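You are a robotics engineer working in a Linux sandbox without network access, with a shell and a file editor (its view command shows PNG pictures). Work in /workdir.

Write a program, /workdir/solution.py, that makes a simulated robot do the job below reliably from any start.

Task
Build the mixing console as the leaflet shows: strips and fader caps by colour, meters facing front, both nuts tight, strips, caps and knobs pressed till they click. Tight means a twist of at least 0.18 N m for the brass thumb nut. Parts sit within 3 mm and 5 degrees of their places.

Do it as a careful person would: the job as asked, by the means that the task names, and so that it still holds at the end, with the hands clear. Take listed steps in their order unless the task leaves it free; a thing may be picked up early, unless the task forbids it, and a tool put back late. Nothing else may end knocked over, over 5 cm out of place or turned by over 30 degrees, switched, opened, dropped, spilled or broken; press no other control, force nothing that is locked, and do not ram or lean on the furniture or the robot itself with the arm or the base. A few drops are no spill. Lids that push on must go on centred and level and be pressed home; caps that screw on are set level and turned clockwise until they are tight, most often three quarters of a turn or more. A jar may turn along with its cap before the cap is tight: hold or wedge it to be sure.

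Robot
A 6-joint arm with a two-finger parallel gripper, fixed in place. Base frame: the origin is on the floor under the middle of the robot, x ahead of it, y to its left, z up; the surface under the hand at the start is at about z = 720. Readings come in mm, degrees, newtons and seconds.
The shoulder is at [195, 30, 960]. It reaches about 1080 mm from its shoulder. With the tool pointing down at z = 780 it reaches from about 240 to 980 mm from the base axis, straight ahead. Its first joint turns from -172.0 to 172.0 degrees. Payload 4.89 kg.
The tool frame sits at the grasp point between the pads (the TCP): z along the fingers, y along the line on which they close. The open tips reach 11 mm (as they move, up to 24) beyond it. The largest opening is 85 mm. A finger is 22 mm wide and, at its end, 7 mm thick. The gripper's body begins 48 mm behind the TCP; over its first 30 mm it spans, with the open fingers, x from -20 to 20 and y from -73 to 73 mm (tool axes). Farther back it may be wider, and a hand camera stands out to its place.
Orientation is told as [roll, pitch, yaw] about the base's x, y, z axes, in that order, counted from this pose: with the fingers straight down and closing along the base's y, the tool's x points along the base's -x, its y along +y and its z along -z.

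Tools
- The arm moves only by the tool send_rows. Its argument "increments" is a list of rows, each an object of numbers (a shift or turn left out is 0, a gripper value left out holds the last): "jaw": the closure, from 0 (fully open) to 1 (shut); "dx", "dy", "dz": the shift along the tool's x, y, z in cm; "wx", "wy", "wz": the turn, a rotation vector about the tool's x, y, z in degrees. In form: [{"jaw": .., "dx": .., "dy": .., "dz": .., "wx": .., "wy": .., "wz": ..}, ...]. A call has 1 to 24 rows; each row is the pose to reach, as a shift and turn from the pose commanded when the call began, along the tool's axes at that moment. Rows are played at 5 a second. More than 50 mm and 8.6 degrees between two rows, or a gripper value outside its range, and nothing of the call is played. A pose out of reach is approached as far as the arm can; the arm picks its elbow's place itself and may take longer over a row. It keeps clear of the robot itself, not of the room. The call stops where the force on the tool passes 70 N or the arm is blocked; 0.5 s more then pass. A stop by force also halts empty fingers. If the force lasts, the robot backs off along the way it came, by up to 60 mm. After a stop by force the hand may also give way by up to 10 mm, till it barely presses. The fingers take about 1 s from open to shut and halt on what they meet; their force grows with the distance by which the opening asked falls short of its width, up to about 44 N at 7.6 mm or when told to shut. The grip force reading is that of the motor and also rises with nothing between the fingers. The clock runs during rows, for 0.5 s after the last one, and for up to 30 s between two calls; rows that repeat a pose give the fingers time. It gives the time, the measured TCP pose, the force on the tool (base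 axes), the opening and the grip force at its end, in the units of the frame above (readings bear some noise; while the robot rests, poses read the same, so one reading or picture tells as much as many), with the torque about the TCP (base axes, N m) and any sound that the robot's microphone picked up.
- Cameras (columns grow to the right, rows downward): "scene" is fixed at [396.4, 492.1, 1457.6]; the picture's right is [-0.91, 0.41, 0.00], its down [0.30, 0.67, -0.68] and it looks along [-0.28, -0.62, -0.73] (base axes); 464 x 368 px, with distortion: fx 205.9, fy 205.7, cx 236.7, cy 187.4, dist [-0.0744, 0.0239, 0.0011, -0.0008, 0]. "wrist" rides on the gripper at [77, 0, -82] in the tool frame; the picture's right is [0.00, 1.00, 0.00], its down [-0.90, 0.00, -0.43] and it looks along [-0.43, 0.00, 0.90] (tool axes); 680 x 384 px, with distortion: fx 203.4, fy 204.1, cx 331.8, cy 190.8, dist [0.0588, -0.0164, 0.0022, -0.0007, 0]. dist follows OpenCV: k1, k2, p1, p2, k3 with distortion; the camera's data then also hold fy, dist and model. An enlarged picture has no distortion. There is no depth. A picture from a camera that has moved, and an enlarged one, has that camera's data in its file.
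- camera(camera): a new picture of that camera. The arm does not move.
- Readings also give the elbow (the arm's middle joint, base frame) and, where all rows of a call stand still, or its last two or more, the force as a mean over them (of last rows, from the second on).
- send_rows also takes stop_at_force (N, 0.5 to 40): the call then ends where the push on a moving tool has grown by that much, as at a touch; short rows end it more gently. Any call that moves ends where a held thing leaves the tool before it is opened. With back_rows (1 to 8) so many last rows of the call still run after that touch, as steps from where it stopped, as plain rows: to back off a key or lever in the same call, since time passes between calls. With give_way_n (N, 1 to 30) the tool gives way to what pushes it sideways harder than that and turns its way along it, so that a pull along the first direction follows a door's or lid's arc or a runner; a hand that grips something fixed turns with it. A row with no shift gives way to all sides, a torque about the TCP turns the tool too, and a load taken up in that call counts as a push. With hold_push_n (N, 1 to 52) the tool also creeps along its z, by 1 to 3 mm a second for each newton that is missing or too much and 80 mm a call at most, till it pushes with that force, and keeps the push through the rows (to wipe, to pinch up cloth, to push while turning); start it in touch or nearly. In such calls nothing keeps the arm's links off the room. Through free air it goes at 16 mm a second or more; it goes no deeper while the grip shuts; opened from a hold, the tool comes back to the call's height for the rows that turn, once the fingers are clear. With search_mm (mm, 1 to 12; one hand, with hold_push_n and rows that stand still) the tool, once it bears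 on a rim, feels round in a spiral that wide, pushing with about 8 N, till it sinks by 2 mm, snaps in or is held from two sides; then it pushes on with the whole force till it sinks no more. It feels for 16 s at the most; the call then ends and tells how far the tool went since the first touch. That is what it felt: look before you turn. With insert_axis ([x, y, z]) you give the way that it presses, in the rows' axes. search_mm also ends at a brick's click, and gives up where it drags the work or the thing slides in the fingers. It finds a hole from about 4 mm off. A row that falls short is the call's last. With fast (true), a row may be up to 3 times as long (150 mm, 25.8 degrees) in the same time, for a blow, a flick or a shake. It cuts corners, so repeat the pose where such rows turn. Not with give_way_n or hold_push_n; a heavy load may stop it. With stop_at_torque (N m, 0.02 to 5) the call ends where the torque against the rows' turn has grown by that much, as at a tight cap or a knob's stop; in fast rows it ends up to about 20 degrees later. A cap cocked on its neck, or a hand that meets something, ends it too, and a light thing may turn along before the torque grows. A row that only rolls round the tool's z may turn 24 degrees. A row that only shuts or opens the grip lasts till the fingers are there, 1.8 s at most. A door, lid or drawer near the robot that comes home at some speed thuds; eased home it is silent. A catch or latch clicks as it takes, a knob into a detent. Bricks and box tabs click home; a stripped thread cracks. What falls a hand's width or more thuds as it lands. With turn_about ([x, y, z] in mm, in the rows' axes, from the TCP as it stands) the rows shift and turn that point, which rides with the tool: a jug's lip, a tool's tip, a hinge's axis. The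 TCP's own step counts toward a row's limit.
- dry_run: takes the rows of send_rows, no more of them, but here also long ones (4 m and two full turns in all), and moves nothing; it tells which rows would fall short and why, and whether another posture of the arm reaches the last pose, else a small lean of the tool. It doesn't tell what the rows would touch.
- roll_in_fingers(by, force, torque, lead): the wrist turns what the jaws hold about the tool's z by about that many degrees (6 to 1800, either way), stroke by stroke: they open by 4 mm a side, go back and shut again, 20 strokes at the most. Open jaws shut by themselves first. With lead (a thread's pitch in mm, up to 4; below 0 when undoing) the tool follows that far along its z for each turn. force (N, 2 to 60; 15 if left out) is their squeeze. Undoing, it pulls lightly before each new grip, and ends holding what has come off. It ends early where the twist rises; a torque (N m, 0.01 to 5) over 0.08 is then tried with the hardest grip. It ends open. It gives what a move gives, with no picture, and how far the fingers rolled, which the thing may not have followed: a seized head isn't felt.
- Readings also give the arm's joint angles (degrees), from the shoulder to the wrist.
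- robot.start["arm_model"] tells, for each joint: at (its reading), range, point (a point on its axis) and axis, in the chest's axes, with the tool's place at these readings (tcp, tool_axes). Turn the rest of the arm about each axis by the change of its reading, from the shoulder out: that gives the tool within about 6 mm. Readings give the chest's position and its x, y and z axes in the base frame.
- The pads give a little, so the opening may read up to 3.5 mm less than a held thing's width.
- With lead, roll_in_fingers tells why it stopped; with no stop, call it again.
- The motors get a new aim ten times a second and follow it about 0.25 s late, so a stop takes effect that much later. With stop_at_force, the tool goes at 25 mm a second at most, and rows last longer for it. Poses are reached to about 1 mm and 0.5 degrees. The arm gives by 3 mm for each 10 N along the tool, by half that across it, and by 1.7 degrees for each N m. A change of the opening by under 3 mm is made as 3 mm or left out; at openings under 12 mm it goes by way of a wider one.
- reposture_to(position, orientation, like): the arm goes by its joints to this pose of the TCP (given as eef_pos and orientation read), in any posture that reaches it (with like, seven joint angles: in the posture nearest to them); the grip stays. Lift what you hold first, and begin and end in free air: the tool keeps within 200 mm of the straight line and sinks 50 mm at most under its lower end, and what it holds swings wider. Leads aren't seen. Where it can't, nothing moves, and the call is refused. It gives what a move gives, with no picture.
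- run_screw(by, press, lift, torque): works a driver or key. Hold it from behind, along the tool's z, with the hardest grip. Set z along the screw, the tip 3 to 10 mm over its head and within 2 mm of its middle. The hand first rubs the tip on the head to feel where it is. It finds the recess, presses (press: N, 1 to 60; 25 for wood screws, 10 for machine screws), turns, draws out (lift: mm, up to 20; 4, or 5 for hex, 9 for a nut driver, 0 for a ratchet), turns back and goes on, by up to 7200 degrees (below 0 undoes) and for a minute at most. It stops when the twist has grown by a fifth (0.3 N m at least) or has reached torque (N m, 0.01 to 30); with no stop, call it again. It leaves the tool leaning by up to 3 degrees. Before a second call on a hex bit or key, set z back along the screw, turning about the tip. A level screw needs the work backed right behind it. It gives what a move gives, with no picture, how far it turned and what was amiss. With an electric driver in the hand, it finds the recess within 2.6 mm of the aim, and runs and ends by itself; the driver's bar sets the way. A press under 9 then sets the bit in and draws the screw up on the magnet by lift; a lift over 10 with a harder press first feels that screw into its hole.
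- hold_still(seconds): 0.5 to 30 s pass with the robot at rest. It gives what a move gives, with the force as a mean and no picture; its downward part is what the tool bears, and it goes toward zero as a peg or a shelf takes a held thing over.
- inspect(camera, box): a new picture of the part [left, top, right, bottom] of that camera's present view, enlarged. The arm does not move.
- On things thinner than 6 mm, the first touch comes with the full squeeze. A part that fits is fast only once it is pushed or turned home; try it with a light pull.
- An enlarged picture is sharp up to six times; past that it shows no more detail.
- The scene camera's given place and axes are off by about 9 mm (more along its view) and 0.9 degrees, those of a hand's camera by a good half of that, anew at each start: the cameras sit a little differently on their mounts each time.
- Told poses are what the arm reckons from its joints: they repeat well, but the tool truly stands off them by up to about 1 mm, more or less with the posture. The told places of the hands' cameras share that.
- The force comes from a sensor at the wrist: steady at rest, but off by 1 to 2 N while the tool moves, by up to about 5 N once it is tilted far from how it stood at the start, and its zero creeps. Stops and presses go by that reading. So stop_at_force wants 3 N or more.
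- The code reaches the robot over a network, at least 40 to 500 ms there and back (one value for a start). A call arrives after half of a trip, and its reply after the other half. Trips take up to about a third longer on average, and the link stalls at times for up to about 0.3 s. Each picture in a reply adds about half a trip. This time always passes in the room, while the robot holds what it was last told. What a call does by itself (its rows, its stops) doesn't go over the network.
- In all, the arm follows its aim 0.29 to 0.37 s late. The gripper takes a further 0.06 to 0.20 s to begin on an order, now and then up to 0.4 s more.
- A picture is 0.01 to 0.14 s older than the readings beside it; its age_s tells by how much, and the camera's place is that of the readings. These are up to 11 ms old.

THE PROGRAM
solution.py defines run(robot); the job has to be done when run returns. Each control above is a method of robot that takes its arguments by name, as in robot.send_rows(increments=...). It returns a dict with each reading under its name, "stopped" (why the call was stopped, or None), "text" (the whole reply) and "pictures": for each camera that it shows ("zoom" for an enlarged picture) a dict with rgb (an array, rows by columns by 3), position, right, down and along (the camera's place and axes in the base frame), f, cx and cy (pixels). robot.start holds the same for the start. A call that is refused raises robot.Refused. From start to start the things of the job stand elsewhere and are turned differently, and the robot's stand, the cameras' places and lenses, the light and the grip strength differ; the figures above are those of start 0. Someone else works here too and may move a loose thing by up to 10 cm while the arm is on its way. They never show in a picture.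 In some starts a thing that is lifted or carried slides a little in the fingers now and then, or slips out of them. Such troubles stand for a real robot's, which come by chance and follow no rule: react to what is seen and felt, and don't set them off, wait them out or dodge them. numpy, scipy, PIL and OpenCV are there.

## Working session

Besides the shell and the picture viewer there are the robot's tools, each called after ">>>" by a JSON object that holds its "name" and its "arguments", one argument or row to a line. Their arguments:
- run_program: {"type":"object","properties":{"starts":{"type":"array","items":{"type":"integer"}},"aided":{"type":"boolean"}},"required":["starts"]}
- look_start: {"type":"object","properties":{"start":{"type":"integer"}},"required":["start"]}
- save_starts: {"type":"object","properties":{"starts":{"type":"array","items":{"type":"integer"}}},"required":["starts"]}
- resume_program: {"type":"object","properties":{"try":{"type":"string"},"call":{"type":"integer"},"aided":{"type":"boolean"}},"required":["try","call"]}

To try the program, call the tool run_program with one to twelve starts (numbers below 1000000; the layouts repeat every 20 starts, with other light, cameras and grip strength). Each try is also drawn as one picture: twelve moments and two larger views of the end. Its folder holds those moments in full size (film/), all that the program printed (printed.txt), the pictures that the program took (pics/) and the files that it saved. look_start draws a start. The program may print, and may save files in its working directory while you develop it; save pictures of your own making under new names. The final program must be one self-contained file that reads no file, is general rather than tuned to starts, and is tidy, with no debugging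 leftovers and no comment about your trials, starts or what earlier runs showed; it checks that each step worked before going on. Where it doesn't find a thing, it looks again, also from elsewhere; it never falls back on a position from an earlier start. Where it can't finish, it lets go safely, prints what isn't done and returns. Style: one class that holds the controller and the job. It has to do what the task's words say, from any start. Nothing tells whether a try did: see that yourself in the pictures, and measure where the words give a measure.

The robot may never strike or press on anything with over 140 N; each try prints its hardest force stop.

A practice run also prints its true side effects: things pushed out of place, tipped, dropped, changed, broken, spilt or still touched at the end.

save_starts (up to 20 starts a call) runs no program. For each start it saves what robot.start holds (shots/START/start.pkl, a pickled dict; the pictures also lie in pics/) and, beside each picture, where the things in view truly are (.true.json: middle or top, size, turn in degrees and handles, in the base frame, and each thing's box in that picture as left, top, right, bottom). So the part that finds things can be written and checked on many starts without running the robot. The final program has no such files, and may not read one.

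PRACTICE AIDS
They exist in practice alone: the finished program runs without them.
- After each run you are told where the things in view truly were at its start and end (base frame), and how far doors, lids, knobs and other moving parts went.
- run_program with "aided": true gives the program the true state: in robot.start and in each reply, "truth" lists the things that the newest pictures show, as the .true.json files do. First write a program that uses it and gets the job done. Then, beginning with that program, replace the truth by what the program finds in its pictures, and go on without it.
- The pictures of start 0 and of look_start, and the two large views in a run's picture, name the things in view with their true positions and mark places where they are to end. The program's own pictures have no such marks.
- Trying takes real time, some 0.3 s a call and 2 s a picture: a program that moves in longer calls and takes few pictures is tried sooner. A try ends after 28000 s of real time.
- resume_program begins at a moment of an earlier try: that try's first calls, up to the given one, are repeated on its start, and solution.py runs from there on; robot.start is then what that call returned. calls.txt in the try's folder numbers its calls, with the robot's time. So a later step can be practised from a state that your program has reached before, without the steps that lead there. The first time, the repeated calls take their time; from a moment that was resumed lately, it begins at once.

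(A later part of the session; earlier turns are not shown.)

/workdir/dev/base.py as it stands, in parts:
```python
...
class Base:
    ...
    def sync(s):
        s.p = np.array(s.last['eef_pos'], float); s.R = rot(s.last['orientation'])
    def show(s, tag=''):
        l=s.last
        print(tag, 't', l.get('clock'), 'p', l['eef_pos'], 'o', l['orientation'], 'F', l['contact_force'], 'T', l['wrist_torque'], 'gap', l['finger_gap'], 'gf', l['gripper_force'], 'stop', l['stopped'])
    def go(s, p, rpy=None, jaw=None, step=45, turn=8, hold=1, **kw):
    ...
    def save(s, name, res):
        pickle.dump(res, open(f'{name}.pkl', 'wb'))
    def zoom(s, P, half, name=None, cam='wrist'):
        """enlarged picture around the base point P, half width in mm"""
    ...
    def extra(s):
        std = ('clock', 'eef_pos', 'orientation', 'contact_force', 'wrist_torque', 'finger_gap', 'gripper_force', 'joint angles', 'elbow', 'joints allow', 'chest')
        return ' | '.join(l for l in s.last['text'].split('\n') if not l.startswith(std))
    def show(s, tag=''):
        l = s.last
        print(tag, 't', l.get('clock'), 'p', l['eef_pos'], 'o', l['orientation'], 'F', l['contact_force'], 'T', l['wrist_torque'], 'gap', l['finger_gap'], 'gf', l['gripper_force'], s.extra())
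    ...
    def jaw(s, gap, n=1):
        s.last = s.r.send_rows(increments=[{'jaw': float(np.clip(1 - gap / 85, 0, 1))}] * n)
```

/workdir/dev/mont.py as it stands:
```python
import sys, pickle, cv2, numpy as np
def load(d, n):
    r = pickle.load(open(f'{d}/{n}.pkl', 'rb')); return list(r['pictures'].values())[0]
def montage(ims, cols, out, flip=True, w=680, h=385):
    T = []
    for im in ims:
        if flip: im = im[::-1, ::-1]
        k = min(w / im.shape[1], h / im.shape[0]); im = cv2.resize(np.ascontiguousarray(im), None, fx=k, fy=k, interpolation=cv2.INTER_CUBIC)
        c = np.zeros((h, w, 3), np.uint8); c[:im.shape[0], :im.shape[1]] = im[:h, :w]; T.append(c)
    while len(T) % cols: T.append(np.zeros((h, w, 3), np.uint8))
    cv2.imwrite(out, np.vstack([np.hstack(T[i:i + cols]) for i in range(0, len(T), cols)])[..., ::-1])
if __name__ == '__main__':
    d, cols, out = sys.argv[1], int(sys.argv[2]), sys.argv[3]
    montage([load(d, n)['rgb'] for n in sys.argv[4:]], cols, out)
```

```bash
cd /workdir; R=$(ls -d runs/* | tail -1); head -c 4500 $R/printed.txt; python3 dev/mont.py $R 2 /tmp/a.png h0 h1 h2 h3
```

```text
 t 4.3 p [636.7, 167.3, 949.7] o [0.0, 16.8, -90.1] F [-1.6, -0.6, 0.8] T [0.05, -0.2, -0.1] gap 85.1 gf 0.1 
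 t 5.7 p [637.2, 167.4, 869.2] o [0.1, 16.9, -90.0] F [-1.2, 0.0, -0.2] T [0.01, -0.14, -0.08] gap 85.1 gf 0.1 
drift? t 9.2 p [639.5, -199.9, 949.8] o [-0.1, 0.1, 0.1] F [0.1, -0.8, -0.1] T [0.12, 0.02, 0.0] gap 85.1 gf 0.0 
  exact t 11.2 p [720.3, -340.0, 800.1] o [0.1, 0.0, 0.1] F [-1.1, -0.8, 0.5] T [0.12, -0.14, 0.0] gap 0.0 gf 31.3 
  exact t 12.4 p [720.4, -339.9, 799.9] o [0.1, 0.0, 0.1] F [-1.2, -0.7, 0.5] T [0.11, -0.16, 0.0] gap 0.0 gf 31.6 
  exact t 13.6 p [720.2, -340.8, 800.2] o [0.1, 0.0, -0.4] F [-0.6, -1.2, -0.2] T [0.19, -0.07, 0.0] gap 0.0 gf 31.5 
  exact t 15.0 p [719.7, -339.3, 800.1] o [0.1, 0.0, 0.1] F [-0.9, -1.1, -0.3] T [0.17, -0.12, -0.01] gap 0.0 gf 31.6 
  exact t 17.6 p [659.9, -340.4, 781.4] o [-0.3, -0.1, 0.1] F [-0.3, -0.7, 0.6] T [0.1, -0.03, 0.01] gap 0.0 gf 32.0 
  exact t 18.8 p [660.0, -340.3, 781.4] o [-0.3, 0.0, 0.1] F [0.0, -0.6, 0.8] T [0.1, 0.0, 0.01] gap 0.0 gf 31.5 
  exact t 20.0 p [660.3, -339.3, 782.8] o [0.1, -0.2, -0.4] F [-0.3, -0.9, -0.1] T [0.14, -0.04, -0.01] gap 0.0 gf 31.5 
  exact t 21.3 p [659.7, -340.4, 781.6] o [0.4, 0.3, 0.1] F [-0.6, -1.2, 0.3] T [0.19, -0.08, -0.01] gap 0.0 gf 31.2 
touch t 24.9 p [660.2, -339.5, 771.7] o [-0.3, 0.0, 0.1] F [-0.3, -1.3, 1.9] T [0.22, -0.02, 0.01] gap 0.0 gf 31.5 stopped in row 9: the force on the tool changed by as much as was asked; the commanded pose now lies on the row's line, as far along as the tool got
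still t 26.1 p [660.2, -339.5, 771.7] o [-0.3, 0.0, 0.1] F [-0.3, -1.2, 2.0] T [0.2, -0.02, 0.03] gap 0.0 gf 32.0 mean force: [-0.35, -1.2, 1.89]
 t 27.8 p [659.4, -340.0, 879.9] o [-0.2, 0.1, 0.1] F [-1.0, -1.0, -0.4] T [0.14, -0.13, 0.01] gap 42.9 gf 0.0 
 t 31.0 p [629.6, 114.5, 880.5] o [-0.2, -0.1, 0.1] F [-0.4, -0.3, -0.3] T [0.04, -0.06, -0.01] gap 42.9 gf 0.1 
  exact t 32.4 p [629.4, 114.5, 820.6] o [-0.1, 0.0, 0.1] F [-0.6, -0.5, 0.1] T [0.07, -0.09, 0.01] gap 42.9 gf 0.0 
  exact t 33.6 p [629.8, 115.4, 819.4] o [-0.1, -0.1, 0.1] F [-0.6, -0.9, 0.1] T [0.12, -0.09, 0.01] gap 42.9 gf 0.1 
  exact t 34.9 p [630.8, 115.0, 820.5] o [0.3, -0.3, -0.4] F [-0.8, -0.6, 0.5] T [0.08, -0.1, 0.01] gap 42.9 gf 0.2 
 t 37.1 p [629.5, 114.3, 820.5] o [0.1, 0.4, 0.1] F [-0.3, -0.8, 0.4] T [0.11, -0.04, 0.0] gap 42.9 gf 0.1 mean force: [-0.22, -0.7, 0.3]
  exact t 38.9 p [629.4, 114.3, 795.1] o [0.1, 0.4, 0.1] F [-0.9, -1.0, 0.5] T [0.15, -0.11, 0.02] gap 40.0 gf 0.1 
  exact t 40.1 p [629.9, 115.4, 795.1] o [-0.1, -0.1, 0.1] F [-0.4, -1.1, -0.2] T [0.14, -0.05, 0.01] gap 40.0 gf 0.0 
  exact t 41.3 p [629.9, 115.4, 795.1] o [-0.1, -0.1, 0.1] F [-0.1, -0.9, -0.7] T [0.13, -0.01, 0.01] gap 40.0 gf 0.1 
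 t 42.5 p [630.3, 114.2, 795.0] o [-0.1, -0.1, 0.1] F [-0.5, -1.3, 0.5] T [0.2, -0.07, 0.01] gap 40.0 gf 0.0 
grip t 43.9 p [630.3, 114.3, 795.1] o [0.1, 0.3, 0.1] F [-0.3, -0.9, 0.7] T [0.21, -0.04, 0.02] gap 32.0 gf 43.3 mean force: [-0.27, -0.97, 0.71]
 t 45.3 p [630.0, 114.1, 849.3] o [0.1, 0.1, 0.1] F [-0.3, -0.4, -0.6] T [0.04, -0.03, 0.01] gap 32.0 gf 44.2 
  exact t 47.6 p [615.2, -79.1, 849.1] o [0.0, 0.1, 0.1] F [-0.6, -0.6, -0.5] T [0.09, -0.07, 0.01] gap 32.0 gf 43.9 
  exact t 48.8 p [614.6, -77.5, 850.5] o [0.1, 0.1, 0.1] F [-0.7, -0.6, -1.5] T [0.09, -0.08, 0.0] gap 32.0 gf 44.1 
  exact t 50.0 p [615.5, -78.0, 849.8] o [0.1, 0.1, -0.4] F [-0.6, -0.9, -0.8] T [0.13, -0.08, 0.01] gap 32.0 gf 44.2 
  exact t 52.4 p [614.7, -77.4, 833.4] o [-0.1, -0.4, 0.1] F [-0.4, -0.9, 0.1] T [0.13, -0.05, 0.01] gap 32.0 gf 43.6 
  exact t 53.5 p [615.1, -79.0, 832.7] o [0.1, 0.1, 0.1] F [-0.5, -0.7, -1.0] T [0.1, -0.05, 0.01] gap 32.0 gf 44.0 
  exact t 54.8 p [614.8, -77.6, 832.8] o [0.1, 0.1, 0.1] F [-0.2, -1.6, -1.1] T [0.23, -0.02, 0.0] gap 32.0 gf 43.8 
touch t 58.9 p [615.1, -78.0, 810.5] o [0.1, 0.1, 0.1] F [-0.8, 0.1, 0.9] T [0.01, -0.08, 0.0] gap 32.0 gf 44.3 stopped in row 10: the force on the tool changed by as much as was asked; the commanded pose now lies on the row's line, as far along as the tool got
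[{'name': 'red channel strip', 'centre': [622.0, -78.0, 785.0], 'size': [32.0, 130.0, 44.0], 'yaw': -90.0, 'tilt': 0, 'foot_top_z': [763.0, 808.0]}]
push t 60.1 p [615.2, -78.0, 810.2] o [0.0, 0.1, 0.1] F [-1.3, 0.5, 4.5] T [-0.03, -0.05, 0.01] gap 32.0 gf 44.4 
[{'name': 'red channel strip', 'centre': [622.0, -78.0, 785.0], 'size': [32.0, 130.0, 44.0], 'yaw': -90.0, 'tilt': 0, 'foot_top_z': [763.0, 807.0]
```

View /tmp/a.png

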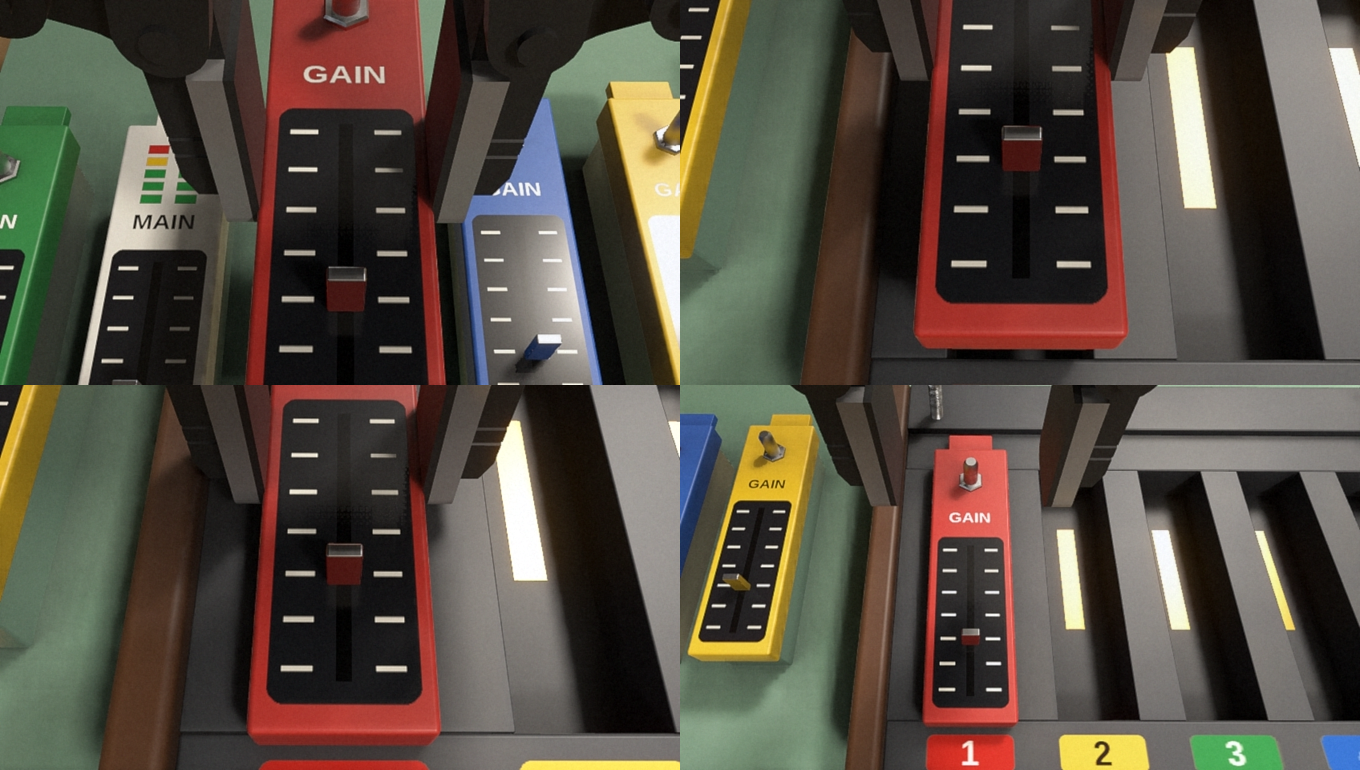

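```bash
cd /workdir; cat > dev/e5.py <<'EOF'
def run(robot):
    b = Base(robot)
    b.go([640, -170, 900], [0, 0, 0], hold=3); b.show()
    def seq(key, step, idx, field):
        out = []; c = 0
        for s in [1] * 9 + [-1] * 12:
            r = robot.send_rows(increments=[{key: s * step}]); c += s * step
            out.append(f"{c * (10 if key[0] == 'd' else 1):.2f}:{r[field][idx]}")
        print(key, ' '.join(out))
    seq('dy', .02, 1, 'eef_pos'); seq('dx', .02, 0, 'eef_pos'); seq('wz', .1, 2, 'orientation'); seq('wx', .1, 0, 'orientation')
    b.last = robot.hold_still(seconds=1); b.show()
    for k in range(3):
        b.last = robot.send_rows(increments=[{'dz': -1.5}, {'dz': 0}]); b.show('updown')
    for k in range(3):
        b.last = robot.send_rows(increments=[{'dz': -1.5, 'dy': .3, 'wx': 1, 'wz': 1, 'wy': 1}, {'dz': 0}]); b.show('twist')
    for k in range(3):
        b.last = robot.send_rows(increments=[{'dz': -1.5, 'dy': -.3, 'wx': -1, 'wz': -1, 'wy': -1}, {'dz': 0}]); b.show('-twist')
    b.last = robot.hold_still(seconds=1); b.show()
    b.sync(); b.go([795, -458, 910], [0, 17, 0]); b.show()
EOF
cat dev/base.py dev/e5.py > solution.py
```

```text
(no output)
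```

>>> {"name": "run_program", "arguments": {
  "starts": [0]
}}

```text
start 0: the program ran to its end; ended at 105 s after 97 calls; force stops 0; side effects: none; picture: runs/007_start0/film.png
truly, at the start (base frame, mm): meter bridge middle [747.0, -458.0, 769.0], turned -90.0 degrees; red channel strip middle [637.0, 115.0, 770.0], turned -90.0 degrees; yellow channel strip middle [649.0, 15.0, 770.0], turned -90.0 degrees; green channel strip middle [637.0, 215.0, 770.0], turned -90.0 degrees; blue channel strip middle [649.0, 65.0, 770.0], turned -90.0 degrees; white main strip middle [637.0, 165.0, 769.0], turned -90.0 degrees; brass thumb nut middle [682.0, -395.0, 755.0], turned -90.0 degrees; brass thumb nut middle [682.0, -465.0, 755.0], turned -90.0 degrees; red fader cap middle [565.0, -455.0, 754.0], turned -102.0 degrees; yellow fader cap middle [565.0, -355.0, 754.0], turned -96.0 degrees; green fader cap middle [565.0, -555.0, 754.0], turned -90.0 degrees; blue fader cap middle [565.0, -405.0, 754.0], turned -84.0 degrees; white fader cap middle [565.0, -505.0, 754.0], turned -78.0 degrees; gain knob middle [625.0, -360.0, 755.0], turned -90.0 degrees; gain knob middle [625.0, -410.0, 755.0], turned -40.0 degrees; gain knob middle [625.0, -460.0, 755.0], turned 10.0 degrees
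truly, at the end (base frame, mm): meter bridge middle [747.0, -458.0, 769.0], turned -90.0 degrees; red channel strip middle [637.0, 115.0, 770.0], turned -90.0 degrees; yellow channel strip middle [649.0, 15.0, 770.0], turned -90.0 degrees; green channel strip middle [637.0, 215.0, 770.0], turned -90.0 degrees; blue channel strip middle [649.0, 65.0, 770.0], turned -90.0 degrees; white main strip middle [637.0, 165.0, 769.0], turned -90.0 degrees; brass thumb nut middle [682.0, -395.0, 755.0], turned -90.0 degrees; brass thumb nut middle [682.0, -465.0, 755.0], turned -90.0 degrees; red fader cap middle [565.0, -455.0, 754.0], turned -102.0 degrees; yellow fader cap middle [565.0, -355.0, 754.0], turned -96.0 degrees; green fader cap middle [565.0, -555.0, 754.0], turned -90.0 degrees; blue fader cap middle [565.0, -405.0, 754.0], turned -84.0 degrees; white fader cap middle [565.0, -505.0, 754.0], turned -78.0 degrees; gain knob middle [625.0, -360.0, 755.0], turned -90.0 degrees; gain knob middle [625.0, -410.0, 755.0], turned -40.0 degrees; gain knob middle [625.0, -460.0, 755.0], turned 10.0 degrees
, 0.78]
dy 0.20:-169.9 0.40:-169.9 0.60:-169.9 0.80:-169.9 1.00:-168.5 1.20:-168.6 1.40:-168.6 1.60:-168.6 1.80:-168.5 1.60:-168.6 1.40:-168.6 1.20:-168.6 1.00:-168.6 0.80:-168.5 0.60:-169.9 0.40:-169.9 0.20:-169.9 -0.00:-169.9 -0.20:-169.9 -0.40:-170.8 -0.60:-170.8
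dx 0.20:639.6 0.40:639.6 0.60:639.6 0.80:638.9 1.00:638.9 1.20:638.9 1.40:638.9 1.60:638.9 1.80:638.9 1.60:638.9 1.40:638.9 1.20:638.9 1.00:638.9 0.80:638.9 0.60:638.9 0.40:639.6 0.20:639.6 -0.00:639.6 -0.20:639.6 -0.40:639.6 -0.60:640.4
wz 0.10:0.0 0.20:0.0 0.30:0.0 0.40:-0.5 0.50:-0.5 0.60:-0.5 0.70:-0.5 0.80:-0.5 0.90:-1.0 0.80:-1.0 0.70:-1.0 0.60:-0.5 0.50:-0.5 0.40:-0.5 0.30:-0.5 0.20:-0.5 0.10:0.0 0.00:0.0 -0.10:0.0 -0.20:0.0 -0.30:0.0
wx 0.10:0.0 0.20:0.0 0.30:-0.4 0.40:-0.5 0.50:-0.5 0.60:-0.5 0.70:-0.5 0.80:-0.5 0.90:-1.1 0.80:-1.1 0.70:-0.7 0.60:-0.7 0.50:-0.7 0.40:-0.5 0.30:-0.5 0.20:-0.5 0.10:0.0 0.00:0.0 -0.10:0.0 -0.20:0.0 -0.30:0.0
 t 90.0 p [640.5, -171.0, 900.0] o [0.0, 0.0, 0.5] F [-1.1, -0.9, -0.7] T [0.14, -0.14, -0.01] gap 85.1 gf 0.2 mean force: [-1.09, -0.86, -0.54]
updown t 91.2 p [640.0, -170.6, 900.4] o [0.0, 0.0, 0.5] F [-0.6, 0.1, 1.1] T [0.0, -0.08, 0.01] gap 85.1 gf 0.0 
updown t 92.4 p [640.5, -170.5, 899.8] o [0.0, 0.0, 0.5] F [-0.9, -0.5, 0.1] T [0.07, -0.12, 0.0] gap 85.1 gf 0.1 
updown t 93.6 p [640.5, -170.6, 900.3] o [0.0, 0.0, 0.5] F [-0.5, -0.6, 1.0] T [0.09, -0.07, 0.01] gap 85.1 gf 0.1 
twist t 94.8 p [640.2, -170.3, 899.9] o [0.3, 0.2, 0.2] F [0.2, -0.9, 0.3] T [0.12, 0.05, 0.01] gap 85.1 gf 0.1 
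twist t 96.0 p [640.6, -170.5, 900.3] o [0.2, 0.3, 0.2] F [-0.6, -1.5, -0.1] T [0.21, -0.06, -0.01] gap 85.1 gf 0.0 
twist t 97.3 p [640.2, -170.4, 900.3] o [0.3, 0.1, 0.3] F [-0.3, -1.0, 0.7] T [0.14, -0.03, 0.01] gap 85.1 gf 0.1 
-twist t 98.5 p [640.2, -170.5, 899.9] o [0.3, 0.1, 0.3] F [-0.1, 0.1, 0.3] T [-0.02, -0.01, -0.01] gap 85.1 gf 0.1 
-twist t 99.8 p [640.4, -170.7, 900.2] o [0.4, 0.1, 0.4] F [-0.6, -0.5, 0.9] T [0.09, -0.06, 0.01] gap 85.1 gf 0.2 
-twist t 101.2 p [640.5, -170.7, 899.8] o [0.4, 0.1, 0.3] F [-0.7, -1.0, 0.7] T [0.15, -0.1, 0.0] gap 85.1 gf 0.1 
 t 102.9 p [640.3, -170.7, 899.4] o [0.4, 0.1, 0.3] F [-1.1, -0.8, 0.6] T [0.11, -0.16, 0.01] gap 85.1 gf 0.0 mean force: [-1.03, -0.69, 0.82]
 t 105.4 p [782.0, -435.3, 909.7] o [0.0, 15.3, 0.2] F [-1.3, -0.9, -0.2] T [0.16, -0.16, -0.03] gap 85.1 gf 0.1 out of reach, approached as far as the arm can: row 8 (row 8: joint 3 at its end (1 is at the shoulder); short by 26.0 mm and 1.0 degrees)
```

```bash
cd /workdir; cat > dev/aid.py <<'EOF'
def tip(g): return 24 - 57 * (1 - np.sqrt(1 - ((g / 2 - 5) / 57) ** 2))
class Aid(Base):
    def truth(s, key):
        r = s.r.camera(camera='wrist')
        print('   truth', [(t['centre'], t['yaw'], t['tilt'], t['foot_top_z']) for t in r['truth'] if key in t['name']])
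    def down(s, z, f=4):
        p0 = s.p.copy(); R = s.R
        s.go([p0[0], p0[1], z], step=4, stop_at_force=f)
        s.p = np.array([p0[0], p0[1], s.p[2]]); s.R = R; s.show('  touch')
    def push(s, f, n=4, **kw):
        s.last = s.r.send_rows(increments=[{'dz': 0}] * n, hold_push_n=f, **kw); s.show('  push')
    def up(s, z):
        s.sync(); s.go([s.p[0], s.p[1], z])
    def pick(s, x, y, ztip, yaw, w, zc):
        s.go([x, y, zc], [0, 0, yaw], jaw=1 - (w + 9) / 85); s.go([x, y, ztip + tip(w)]); s.show('  at')
        s.jaw(0); s.show('  grip'); s.go([x, y, zc])
EOF
cat > dev/e6.py <<'EOF'
def run(robot):
    b = Aid(robot)
    b.go([630, 0, 950], [0, 0, 0])
    for i, (n, x, y) in enumerate([('red', 630, 115), ('yellow', 642, 15), ('green', 630, 215), ('blue', 642, 65), ('white', 630, 165)]):
        print(n)
        b.pick(x, y, 772, 0, 32, 865)
        b.go([615, -78 - 46 * i, 865]); b.go([615, -78 - 46 * i, 835]); b.down(800)
        b.push(26); b.jaw(36); b.show('  open'); b.up(865)
        b.truth(n + ' ch' if i < 4 else 'main')
    print('bridge')
    b.pick(748, -458, 772, 90, 30, 880)
    b.save('b0', robot.camera(camera='wrist'))
    b.go([699, -170, 880]); b.go([699, -170, 860]); b.save('b1', robot.camera(camera='wrist')); b.down(820); b.jaw(42); b.show('  open'); b.up(900); b.truth('bridge')
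    b.go([680, -170, 900], [0, 0, 0], jaw=0); b.zoom([701, -170, 800], 140, 'b2'); b.zoom([701, -61.5, 800], 40, 'b3')
    print('nut')
    b.pick(682, -395, 753, 0, 28, 870); b.zoom([682, -395, 850], 40, 'n0')
    b.go([701, -278.5, 870]); b.go([701, -278.5, 845]); b.zoom([701, -278.5, 815], 40, 'n1'); b.down(810); b.zoom([701, -278.5, 815], 40, 'n2'); b.truth('nut')
    for k in range(3):
        b.last = robot.roll_in_fingers(by=720, force=15, torque=0.25, lead=1.0); b.show('  roll'); b.truth('nut')
    b.zoom([701, -278.5, 815], 40, 'n3')
    b.up(880)
EOF
cat dev/base.py dev/aid.py dev/e6.py > solution.py
```

```text
(no output)
```

>>> {"name": "run_program", "arguments": {
  "starts": [0],
  "aided": true
}}

```text
start 0: the program ran to its end; ended at 293 s after 90 calls; force stops 0; side effects: none; picture: runs/008_start0/film.png
truly, at the start (base frame, mm): meter bridge middle [747.0, -458.0, 769.0], turned -90.0 degrees; red channel strip middle [637.0, 115.0, 770.0], turned -90.0 degrees; yellow channel strip middle [649.0, 15.0, 770.0], turned -90.0 degrees; green channel strip middle [637.0, 215.0, 770.0], turned -90.0 degrees; blue channel strip middle [649.0, 65.0, 770.0], turned -90.0 degrees; white main strip middle [637.0, 165.0, 769.0], turned -90.0 degrees; brass thumb nut middle [682.0, -395.0, 755.0], turned -90.0 degrees; brass thumb nut middle [682.0, -465.0, 755.0], turned -90.0 degrees; red fader cap middle [565.0, -455.0, 754.0], turned -102.0 degrees; yellow fader cap middle [565.0, -355.0, 754.0], turned -96.0 degrees; green fader cap middle [565.0, -555.0, 754.0], turned -90.0 degrees; blue fader cap middle [565.0, -405.0, 754.0], turned -84.0 degrees; white fader cap middle [565.0, -505.0, 754.0], turned -78.0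 degrees; gain knob middle [625.0, -360.0, 755.0], turned -90.0 degrees; gain knob middle [625.0, -410.0, 755.0], turned -40.0 degrees; gain knob middle [625.0, -460.0, 755.0], turned 10.0 degrees
truly, at the end (base frame, mm): meter bridge middle [700.0, -175.0, 807.0], turned -90.0 degrees; red channel strip middle [625.0, -81.0, 784.0], turned -90.0 degrees; yellow channel strip middle [625.0, -128.0, 785.0], turned -89.0 degrees; green channel strip middle [625.0, -174.0, 785.0], turned -89.0 degrees; blue channel strip middle [625.0, -220.0, 785.0], turned -90.0 degrees; white main strip middle [625.0, -265.0, 784.0], turned -90.0 degrees; brass thumb nut middle [753.0, -459.0, 755.0], turned -152.0 degrees; brass thumb nut middle [682.0, -465.0, 755.0], turned -90.0 degrees; yellow fader cap middle [565.0, -355.0, 754.0], turned -96.0 degrees; gain knob middle [625.0, -360.0, 755.0], turned -90.0 degrees; gain knob middle [625.0, -410.0, 755.0], turned -40.0 degrees; gain knob middle [625.0, -460.0, 755.0], turned 10.0 degrees; console frame middle [633.0, -174.0, 778.0], turned -90.0 degrees; green kit board middle [660.0, -170.0, 734.0], turned -90.0 degrees; leaflet middle [896.0, -170.0, 853.0], turned -90.0 degrees; badge die slide middle [809.0, -690.0, 742.0], slid to 0.0 (shut 0.0, open 100.0)
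truly, parts that move: badge press plunger slides from 0 (shut) to 31 (open) mm: -0 at the start, -0 to -0 on the way, -0 at the end; badge die slide slides from 0 (shut) to 100 (open) mm: 0 at the start, 0 to 0 on the way, 0 at the end
 -456.3, 788.3] o [0.0, -0.5, 90.0] F [-1.6, -1.5, 0.8] T [0.22, -0.2, 0.01] gap 39.7 gf 0.0 
  grip t 98.8 p [748.8, -456.3, 788.6] o [0.0, -0.4, 90.0] F [-2.2, -1.1, 1.4] T [0.18, -0.08, 0.03] gap 30.1 gf 44.1 mean force: [-1.82, -1.26, 1.14]
  touch t 106.5 p [699.1, -168.3, 834.7] o [0.3, -0.5, 90.1] F [-1.2, -0.4, -2.4] T [0.08, -0.06, -0.06] gap 30.1 gf 44.0 stopped in row 7: the force on the tool changed by as much as was asked; the commanded pose now lies on the row's line, as far along as the tool got
  open t 107.8 p [699.0, -168.2, 834.3] o [-0.2, -0.3, 90.1] F [-0.6, -0.8, 0.2] T [0.12, -0.07, -0.01] gap 42.2 gf 0.0 mean force: [-0.49, -0.39, -0.26]
   truth [([697.0, -170.0, 807.0], -90.0, 0, [786.0, 828.0])]
nut
  at t 117.3 p [682.6, -395.3, 776.4] o [0.0, 0.1, 0.2] F [-0.6, -1.0, 0.3] T [0.16, -0.08, 0.0] gap 37.8 gf 0.1 
  grip t 118.9 p [682.6, -395.3, 776.5] o [0.0, 0.1, 0.2] F [-0.5, -1.1, 0.5] T [0.17, -0.07, 0.0] gap 0.0 gf 35.4 mean force: [-0.48, -1.06, 0.31]
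  touch t 125.9 p [701.2, -279.0, 831.1] o [0.0, 0.1, 0.2] F [-0.5, -1.0, -0.1] T [0.15, -0.06, 0.0] gap 0.0 gf 34.7 stopped in row 6: the force on the tool changed by as much as was asked; the commanded pose now lies on the row's line, as far along as the tool got
   truth [([753.0, -459.0, 755.0], -152.0, 0, [748.0, 762.0]), ([682.0, -465.0, 755.0], -90.0, 0, [748.0, 762.0])]
  roll t 188.4 p [700.1, -278.2, 828.1] o [-0.5, -0.4, -89.5] F [-0.5, -0.2, 0.8] T [0.02, -0.06, -0.01] gap 12.8 gf 0.1 mean force: [-0.59, -0.35, 0.59] | fingers rolled: 431.0 | strokes: 8 | stopped: it turns too hard, or the strokes slip, at about 0.15 N m
   truth [([753.0, -459.0, 755.0], -152.0, 0, [748.0, 762.0]), ([682.0, -465.0, 755.0], -90.0, 0, [748.0, 762.0])]
  roll t 230.5 p [700.4, -280.4, 828.1] o [-0.5, -0.7, -90.3] F [-0.7, -0.8, 0.0] T [0.12, -0.08, 0.0] gap 12.8 gf 0.0 mean force: [-0.69, -0.76, -0.04] | fingers rolled: 136.0 | strokes: 5 | stopped: it turns too hard, or the strokes slip, at about 0.16 N m
   truth [([753.0, -459.0, 755.0], -152.0, 0, [748.0, 762.0]), ([682.0, -465.0, 755.0], -90.0, 0, [748.0, 762.0])]
  roll t 291.2 p [701.8, -281.6, 828.1] o [-0.4, 1.0, 30.2] F [-0.4, 0.1, 1.0] T [0.01, -0.04, -0.01] gap 12.8 gf 0.2 mean force: [-0.48, -0.06, 0.76] | fingers rolled: 196.0 | strokes: 6 | stopped: it turns too hard, or the strokes slip, at about 0.14 N m
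   truth [([753.0, -459.0, 755.0], -152.0, 0, [748.0, 762.0]), ([682.0, -465.0, 755.0], -90.0, 0, [748.0, 762.0])]
```

```bash
cd /workdir; R=$(ls -d runs/* | tail -1); grep -v -e '  at' $R/printed.txt | sed 's/the force on the tool changed.*//' | head -c 4800; python3 dev/mont.py $R 2 /tmp/a.png b0 b1 b2 b3 n0 n1 n2 n3
```

```text
red
  grip t 8.5 p [629.8, 115.3, 794.7] o [-0.1, 0.1, 0.0] F [-0.5, -0.1, 1.7] T [0.01, -0.01, 0.01] gap 32.0 gf 44.3 mean force: [-0.47, -0.07, 1.03]
  touch t 15.5 p [615.0, -77.8, 810.1] o [-0.1, 0.1, 0.0] F [0.2, -1.2, 1.2] T [0.16, -0.03, 0.0] gap 32.0 gf 44.1 stopped in row 8: 
  push t 17.1 p [615.2, -78.1, 808.9] o [0.0, 0.1, 0.0] F [-5.9, 1.1, 25.6] T [0.24, 0.17, 0.0] gap 32.0 gf 44.3 mean force: [-4.08, 0.29, 18.89] | heard: snap
  open t 19.2 p [615.1, -78.1, 808.9] o [0.0, 0.1, 0.0] F [-0.2, -1.1, 0.5] T [0.14, -0.02, 0.0] gap 35.8 gf 0.1 mean force: [0.09, -0.91, 0.74]
   truth [([622.0, -78.0, 784.0], -90.0, 0, [762.0, 806.0])]
yellow
  grip t 25.2 p [641.5, 15.1, 785.0] o [0.0, 0.1, 0.0] F [-1.8, -0.6, 1.9] T [0.1, -0.03, 0.04] gap 31.7 gf 44.1 mean force: [-0.68, -0.48, 1.03]
  touch t 31.9 p [614.8, -124.2, 805.4] o [0.0, 0.0, 0.0] F [-1.0, -0.9, 2.0] T [0.18, -0.04, 0.02] gap 31.7 gf 43.9 stopped in row 7: 
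  push t 33.5 p [614.4, -124.1, 804.8] o [0.0, 0.0, 0.0] F [-8.7, 3.1, 33.5] T [0.15, 0.19, 0.05] gap 31.7 gf 43.6 mean force: [-4.59, 1.1, 19.6]
  open t 36.2 p [614.3, -124.4, 805.6] o [0.0, 0.0, 0.0] F [-0.2, -2.6, 0.5] T [0.1, -0.03, -0.01] gap 35.5 gf 0.0 mean force: [-0.08, -2.35, 0.46] | heard: pop
   truth [([622.0, -124.0, 785.0], -90.0, 0, [763.0, 807.0])]
green
  grip t 43.7 p [630.6, 215.8, 785.1] o [0.0, 0.0, 0.0] F [-0.5, -0.6, 1.2] T [0.04, -0.06, 0.0] gap 32.0 gf 44.0 mean force: [-0.38, -0.69, 0.8]
  touch t 51.4 p [615.0, -169.7, 805.5] o [0.0, 0.0, 0.0] F [-1.0, -0.2, 1.4] T [0.07, -0.07, 0.01] gap 32.0 gf 43.9 stopped in row 8: 
  push t 53.0 p [614.9, -169.5, 804.8] o [0.0, 0.0, 0.0] F [-4.2, 0.6, 18.1] T [0.29, -0.08, -0.04] gap 32.0 gf 43.9 mean force: [-5.24, 1.67, 20.37]
  open t 55.5 p [615.0, -170.2, 805.7] o [-0.1, 0.0, -0.1] F [0.0, -3.7, 2.1] T [0.16, -0.01, -0.01] gap 35.2 gf 0.0 mean force: [-0.45, -2.93, 1.66]
   truth [([622.0, -170.0, 785.0], -90.0, 0, [763.0, 807.0])]
blue
  grip t 62.4 p [641.8, 65.7, 785.0] o [0.0, 0.0, 0.0] F [-0.9, -0.9, 1.5] T [0.11, -0.05, 0.01] gap 32.0 gf 44.2 mean force: [-0.73, -1.05, 1.18]
  touch t 68.9 p [615.6, -215.6, 816.8] o [0.0, 0.0, 0.0] F [0.1, -0.6, -0.8] T [0.09, 0.04, 0.01] gap 32.0 gf 44.3 stopped in row 4: 
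  push t 70.5 p [615.4, -215.7, 804.8] o [0.0, 0.0, 0.0] F [-4.3, 2.1, 18.9] T [0.26, 0.07, -0.03] gap 32.0 gf 43.9 mean force: [-3.26, 0.83, 11.21]
  open t 72.8 p [615.3, -216.2, 805.6] o [0.0, 0.0, -0.1] F [-0.8, -2.8, 0.8] T [0.04, -0.09, -0.01] gap 35.2 gf 0.0 mean force: [-0.81, -2.16, 0.63]
   truth [([622.0, -216.0, 785.0], -90.0, 0, [763.0, 807.0])]
white
  grip t 80.3 p [628.6, 165.5, 785.3] o [0.0, 0.0, 0.0] F [-0.3, 0.1, 1.4] T [-0.01, -0.09, 0.01] gap 32.0 gf 44.0 mean force: [-0.77, -0.2, 1.85]
  touch t 87.4 p [614.9, -261.3, 817.1] o [0.0, 0.1, 0.0] F [0.1, -1.3, -0.5] T [0.16, 0.03, 0.0] gap 31.7 gf 43.6 stopped in row 4: 
  push t 89.0 p [613.7, -261.4, 807.4] o [0.0, -0.2, 0.0] F [-6.7, 0.1, 11.0] T [-0.05, -0.1, -0.11] gap 31.7 gf 44.2 mean force: [-7.87, 0.62, 10.43]
  open t 90.7 p [614.8, -262.6, 807.0] o [-0.2, 0.0, 0.0] F [-0.3, -3.3, 1.8] T [0.13, 0.04, 0.01] gap 36.5 gf 0.1 mean force: [-0.59, -2.5, 2.29]
   truth [([623.0, -262.0, 784.0], -90.0, 0, [763.0, 805.0])]
bridge
  grip t 98.8 p [748.8, -456.3, 788.6] o [0.0, -0.4, 90.0] F [-2.2, -1.1, 1.4] T [0.18, -0.08, 0.03] gap 30.1 gf 44.1 mean force: [-1.82, -1.26, 1.14]
  touch t 106.5 p [699.1, -168.3, 834.7] o [0.3, -0.5, 90.1] F [-1.2, -0.4, -2.4] T [0.08, -0.06, -0.06] gap 30.1 gf 44.0 stopped in row 7: 
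  open t 107.8 p [699.0, -168.2, 834.3] o [-0.2, -0.3, 90.1] F [-0.6, -0.8, 0.2] T [0.12, -0.07, -0.01] gap 42.2 gf 0.0 mean force: [-0.49, -0.39, -0.26]
   truth [([697.0, -170.0, 807.0], -90.0, 0, [786.0, 828.0])]
nut
  grip t 118.9 p [682.6, -395.3, 776.5] o [0.0, 0.1, 0.2] F [-0.5, -1.1, 0.5] T [0.17, -0.07, 0.0] gap 0.0 gf 35.4 mean force: [-0.48, -1.06, 0.31]
  touch t 125.9 p [701.2, -279.0, 831.1] o [0.0, 0.1, 0.2] F [-0.5, -1.0, -0.1] T [0.15, -0.06, 0.0] gap 0.0 gf 34.7 stopped in row 6: 
   truth [([753.0, -459.0, 755.0], -152.0, 0, [748.0, 762.0]), ([682.0, -465.0, 755.0], -90.0, 0, [748.0, 762.0])]
  roll t 188.4 p [700.1, -278.2, 828.1] o [-0.5, -0.4, -89.5] F [-0.5, -0.2, 0.8] T [0.02, -0.06, -0.01] gap 12.8 gf 0.1 mean force: [-0.59, -0.35, 0.59] | fingers rolled: 431.0 | strokes: 8 | stopped: it turns too hard, or the strokes slip, at about 0.15 N m
   truth [([753.0, -459.0, 755.0], -152.0, 0, [748.0, 762.0]), ([682.0, -465.0, 755.0], -90.0, 0, [748.0, 762.0])]
  roll t 230.5 p [700.4, -280.4, 828.1] o [-0.5, -0.7, -90.3] F [-0.7, -0.8, 0.0] T [0.12, -0.08, 0.0] gap 12.8 gf 0.0 mean force: [-0.69, -0.76, -0.04] | fingers rolled: 136.0 | strokes: 5 | stopped: it turns too hard, or the strokes slip, at about 0.
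```

View /tmp/a.png

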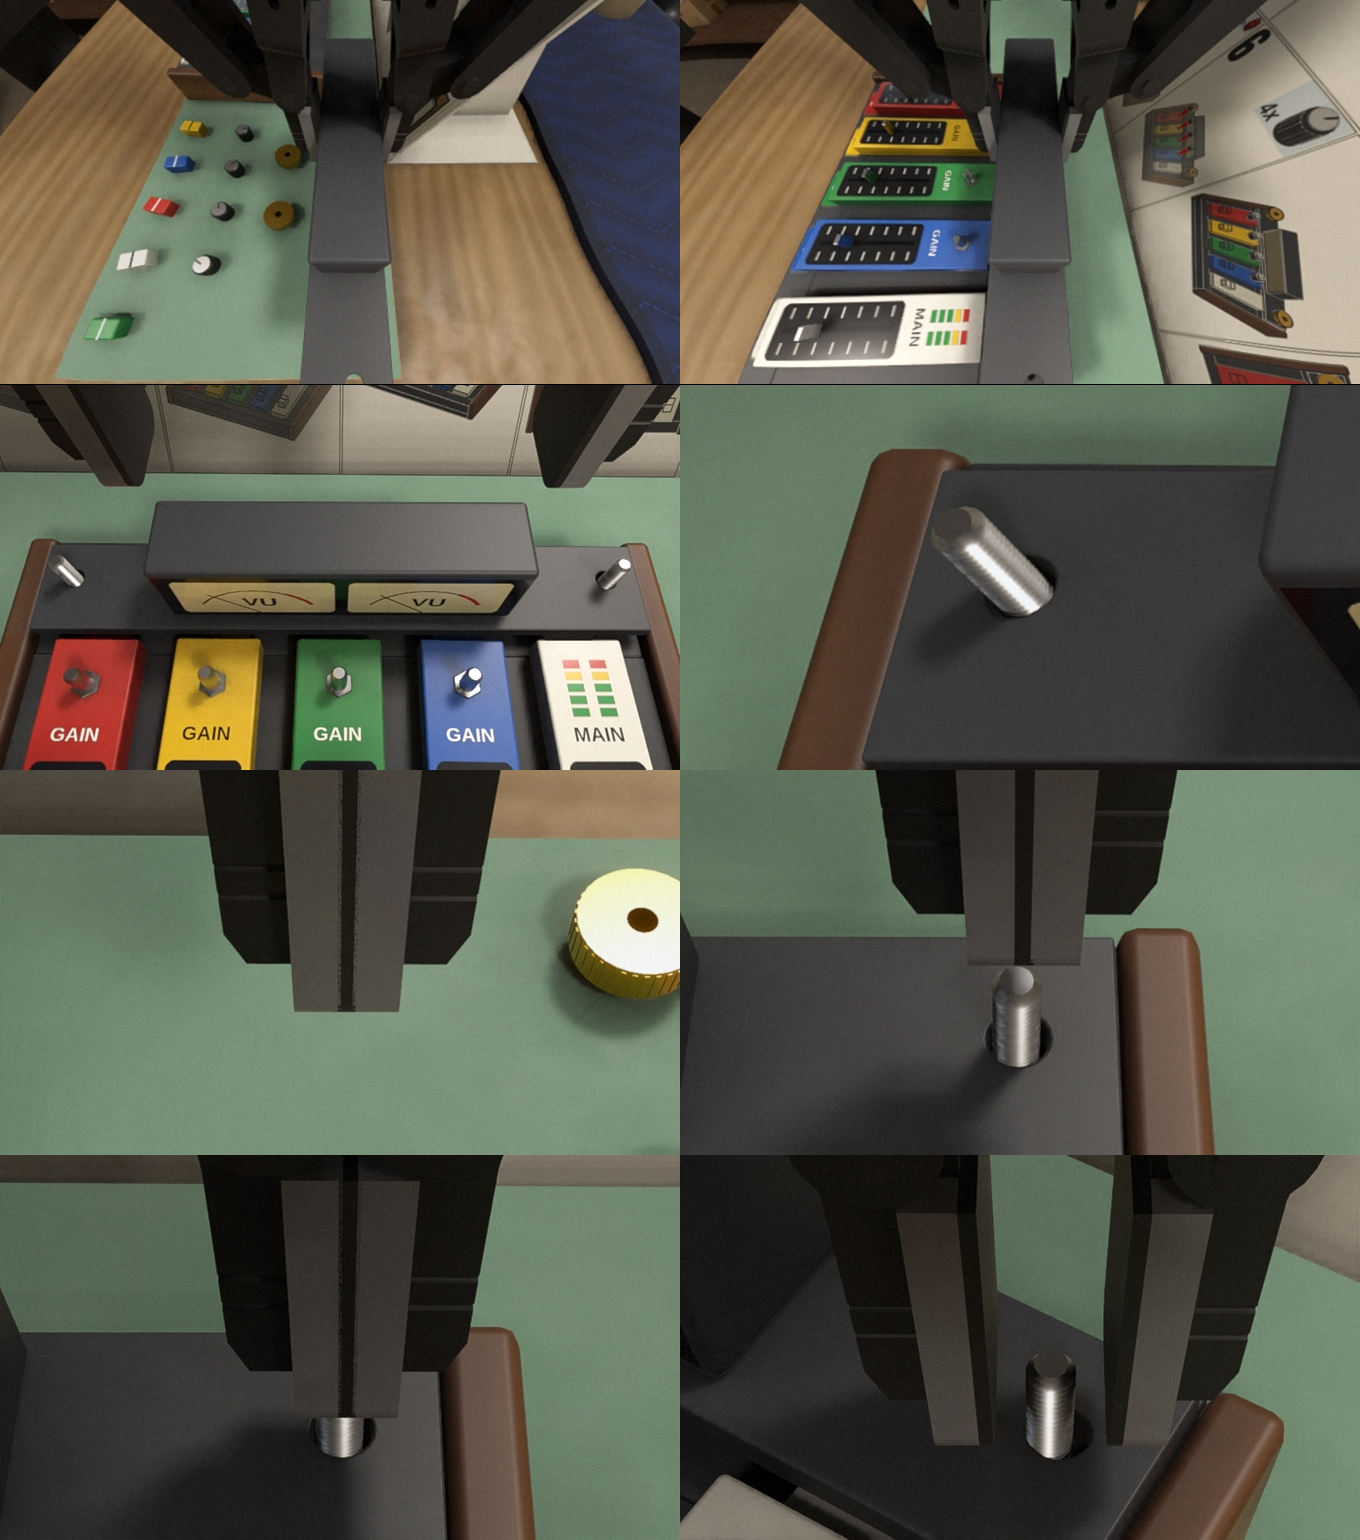

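```bash
cd /workdir; cat > dev/aid.py <<'EOF'
def tip(g): return 24 - 57 * (1 - np.sqrt(1 - ((g / 2 - 5) / 57) ** 2))
class Aid(Base):
    def truth(s, key, near=None, show=True):
        r = s.r.camera(camera='wrist')
        L = [t for t in r['truth'] if key in t['name']]
        if near is not None: L = sorted(L, key=lambda t: np.hypot(*(np.array(t['centre'][:2]) - near)))[:1]
        if show: print('   truth', [(t['centre'], t['yaw'], t['tilt'], t['foot_top_z']) for t in L])
        return L
    def show(s, tag=''):
        l = s.last
        print(tag, l['eef_pos'], l['orientation'], 'F', l['contact_force'], 'Tz', l['wrist_torque'][2], 'gap', l['finger_gap'], s.extra().split('the force on the tool ch')[0])
    def down(s, z, f=4):
        p0 = s.p.copy(); R = s.R
        s.go([p0[0], p0[1], z], step=4, stop_at_force=f)
        s.p = np.array([p0[0], p0[1], s.p[2]]); s.R = R; s.show('  touch')
    def push(s, f, n=4, **kw):
        s.last = s.r.send_rows(increments=[{'dz': 0}] * n, hold_push_n=f, **kw); s.show('  push')
    def up(s, z):
        s.last = s.r.send_rows(increments=[{'dz': -2}, {'dz': -4}, {'dz': -4}])
        s.sync(); s.go([s.p[0], s.p[1], z])
    def pick(s, x, y, ztip, yaw, w, zc):
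        s.go([x, y, zc], [0, 0, yaw], jaw=1 - (w + 9) / 85); s.go([x, y, ztip + tip(w)])
        s.jaw(0); s.show('  grip'); s.go([x, y, zc])
    def fetch(s, key, x, y, ztip, w, zc, yawf=lambda t: 0):
        for k in range(3):
            s.go([x, y, 830], [0, 0, 0], jaw=.3); s.go([x, y, 800])
            t = s.truth(key, (x, y), False)[0]; x, y = t['centre'][:2]
            s.pick(x, y, ztip, yawf(t), w, zc)
            if abs(s.last['finger_gap'] - w) < 3: return
EOF
cat > dev/e7.py <<'EOF'
def run(robot):
    b = Aid(robot)
    b.go([630, 0, 950], [0, 0, 0])
    for i, (n, x, y) in enumerate([('red', 630, 115), ('yellow', 642, 15), ('green', 630, 215), ('blue', 642, 65), ('white', 630, 165)]):
        print(n)
        b.pick(x, y, 772.5, 0, 32, 865)
        b.go([615, -78 - 46 * i, 865]); b.go([615, -78 - 46 * i, 835]); b.down(800)
        b.push(26, 6); b.jaw(36); b.show('  open'); b.up(865)
    b.truth('strip')
    print('bridge')
    b.pick(748, -458, 772, 90, 30, 890)
    b.go([699, -170, 890]); b.go([699, -170, 860]); b.down(820); b.jaw(42); b.show('  open'); b.up(900); b.truth('bridge')
    b.go([680, -330, 900], [0, 0, 0])
    print('nut')
    b.fetch('nut', 682, -395, 753, 28, 870); b.zoom([b.p[0], b.p[1], 850], 40, 'n0')
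    b.go([701, -278.5, 870]); b.go([701, -278.5, 845]); b.zoom([701, -278.5, 815], 40, 'n1'); b.down(810); b.zoom([701, -278.5, 815], 40, 'n2'); b.truth('nut')
    for k in range(3):
        b.last = robot.roll_in_fingers(by=720, force=15, torque=0.25, lead=1.0); b.show('  roll'); b.truth('nut')
        if 'stopped' in b.last['text']: break
    b.zoom([701, -278.5, 815], 40, 'n3')
    b.up(880); b.truth('frame')
EOF
cat dev/base.py dev/aid.py dev/e7.py > solution.py
```

```text
(no output)
```

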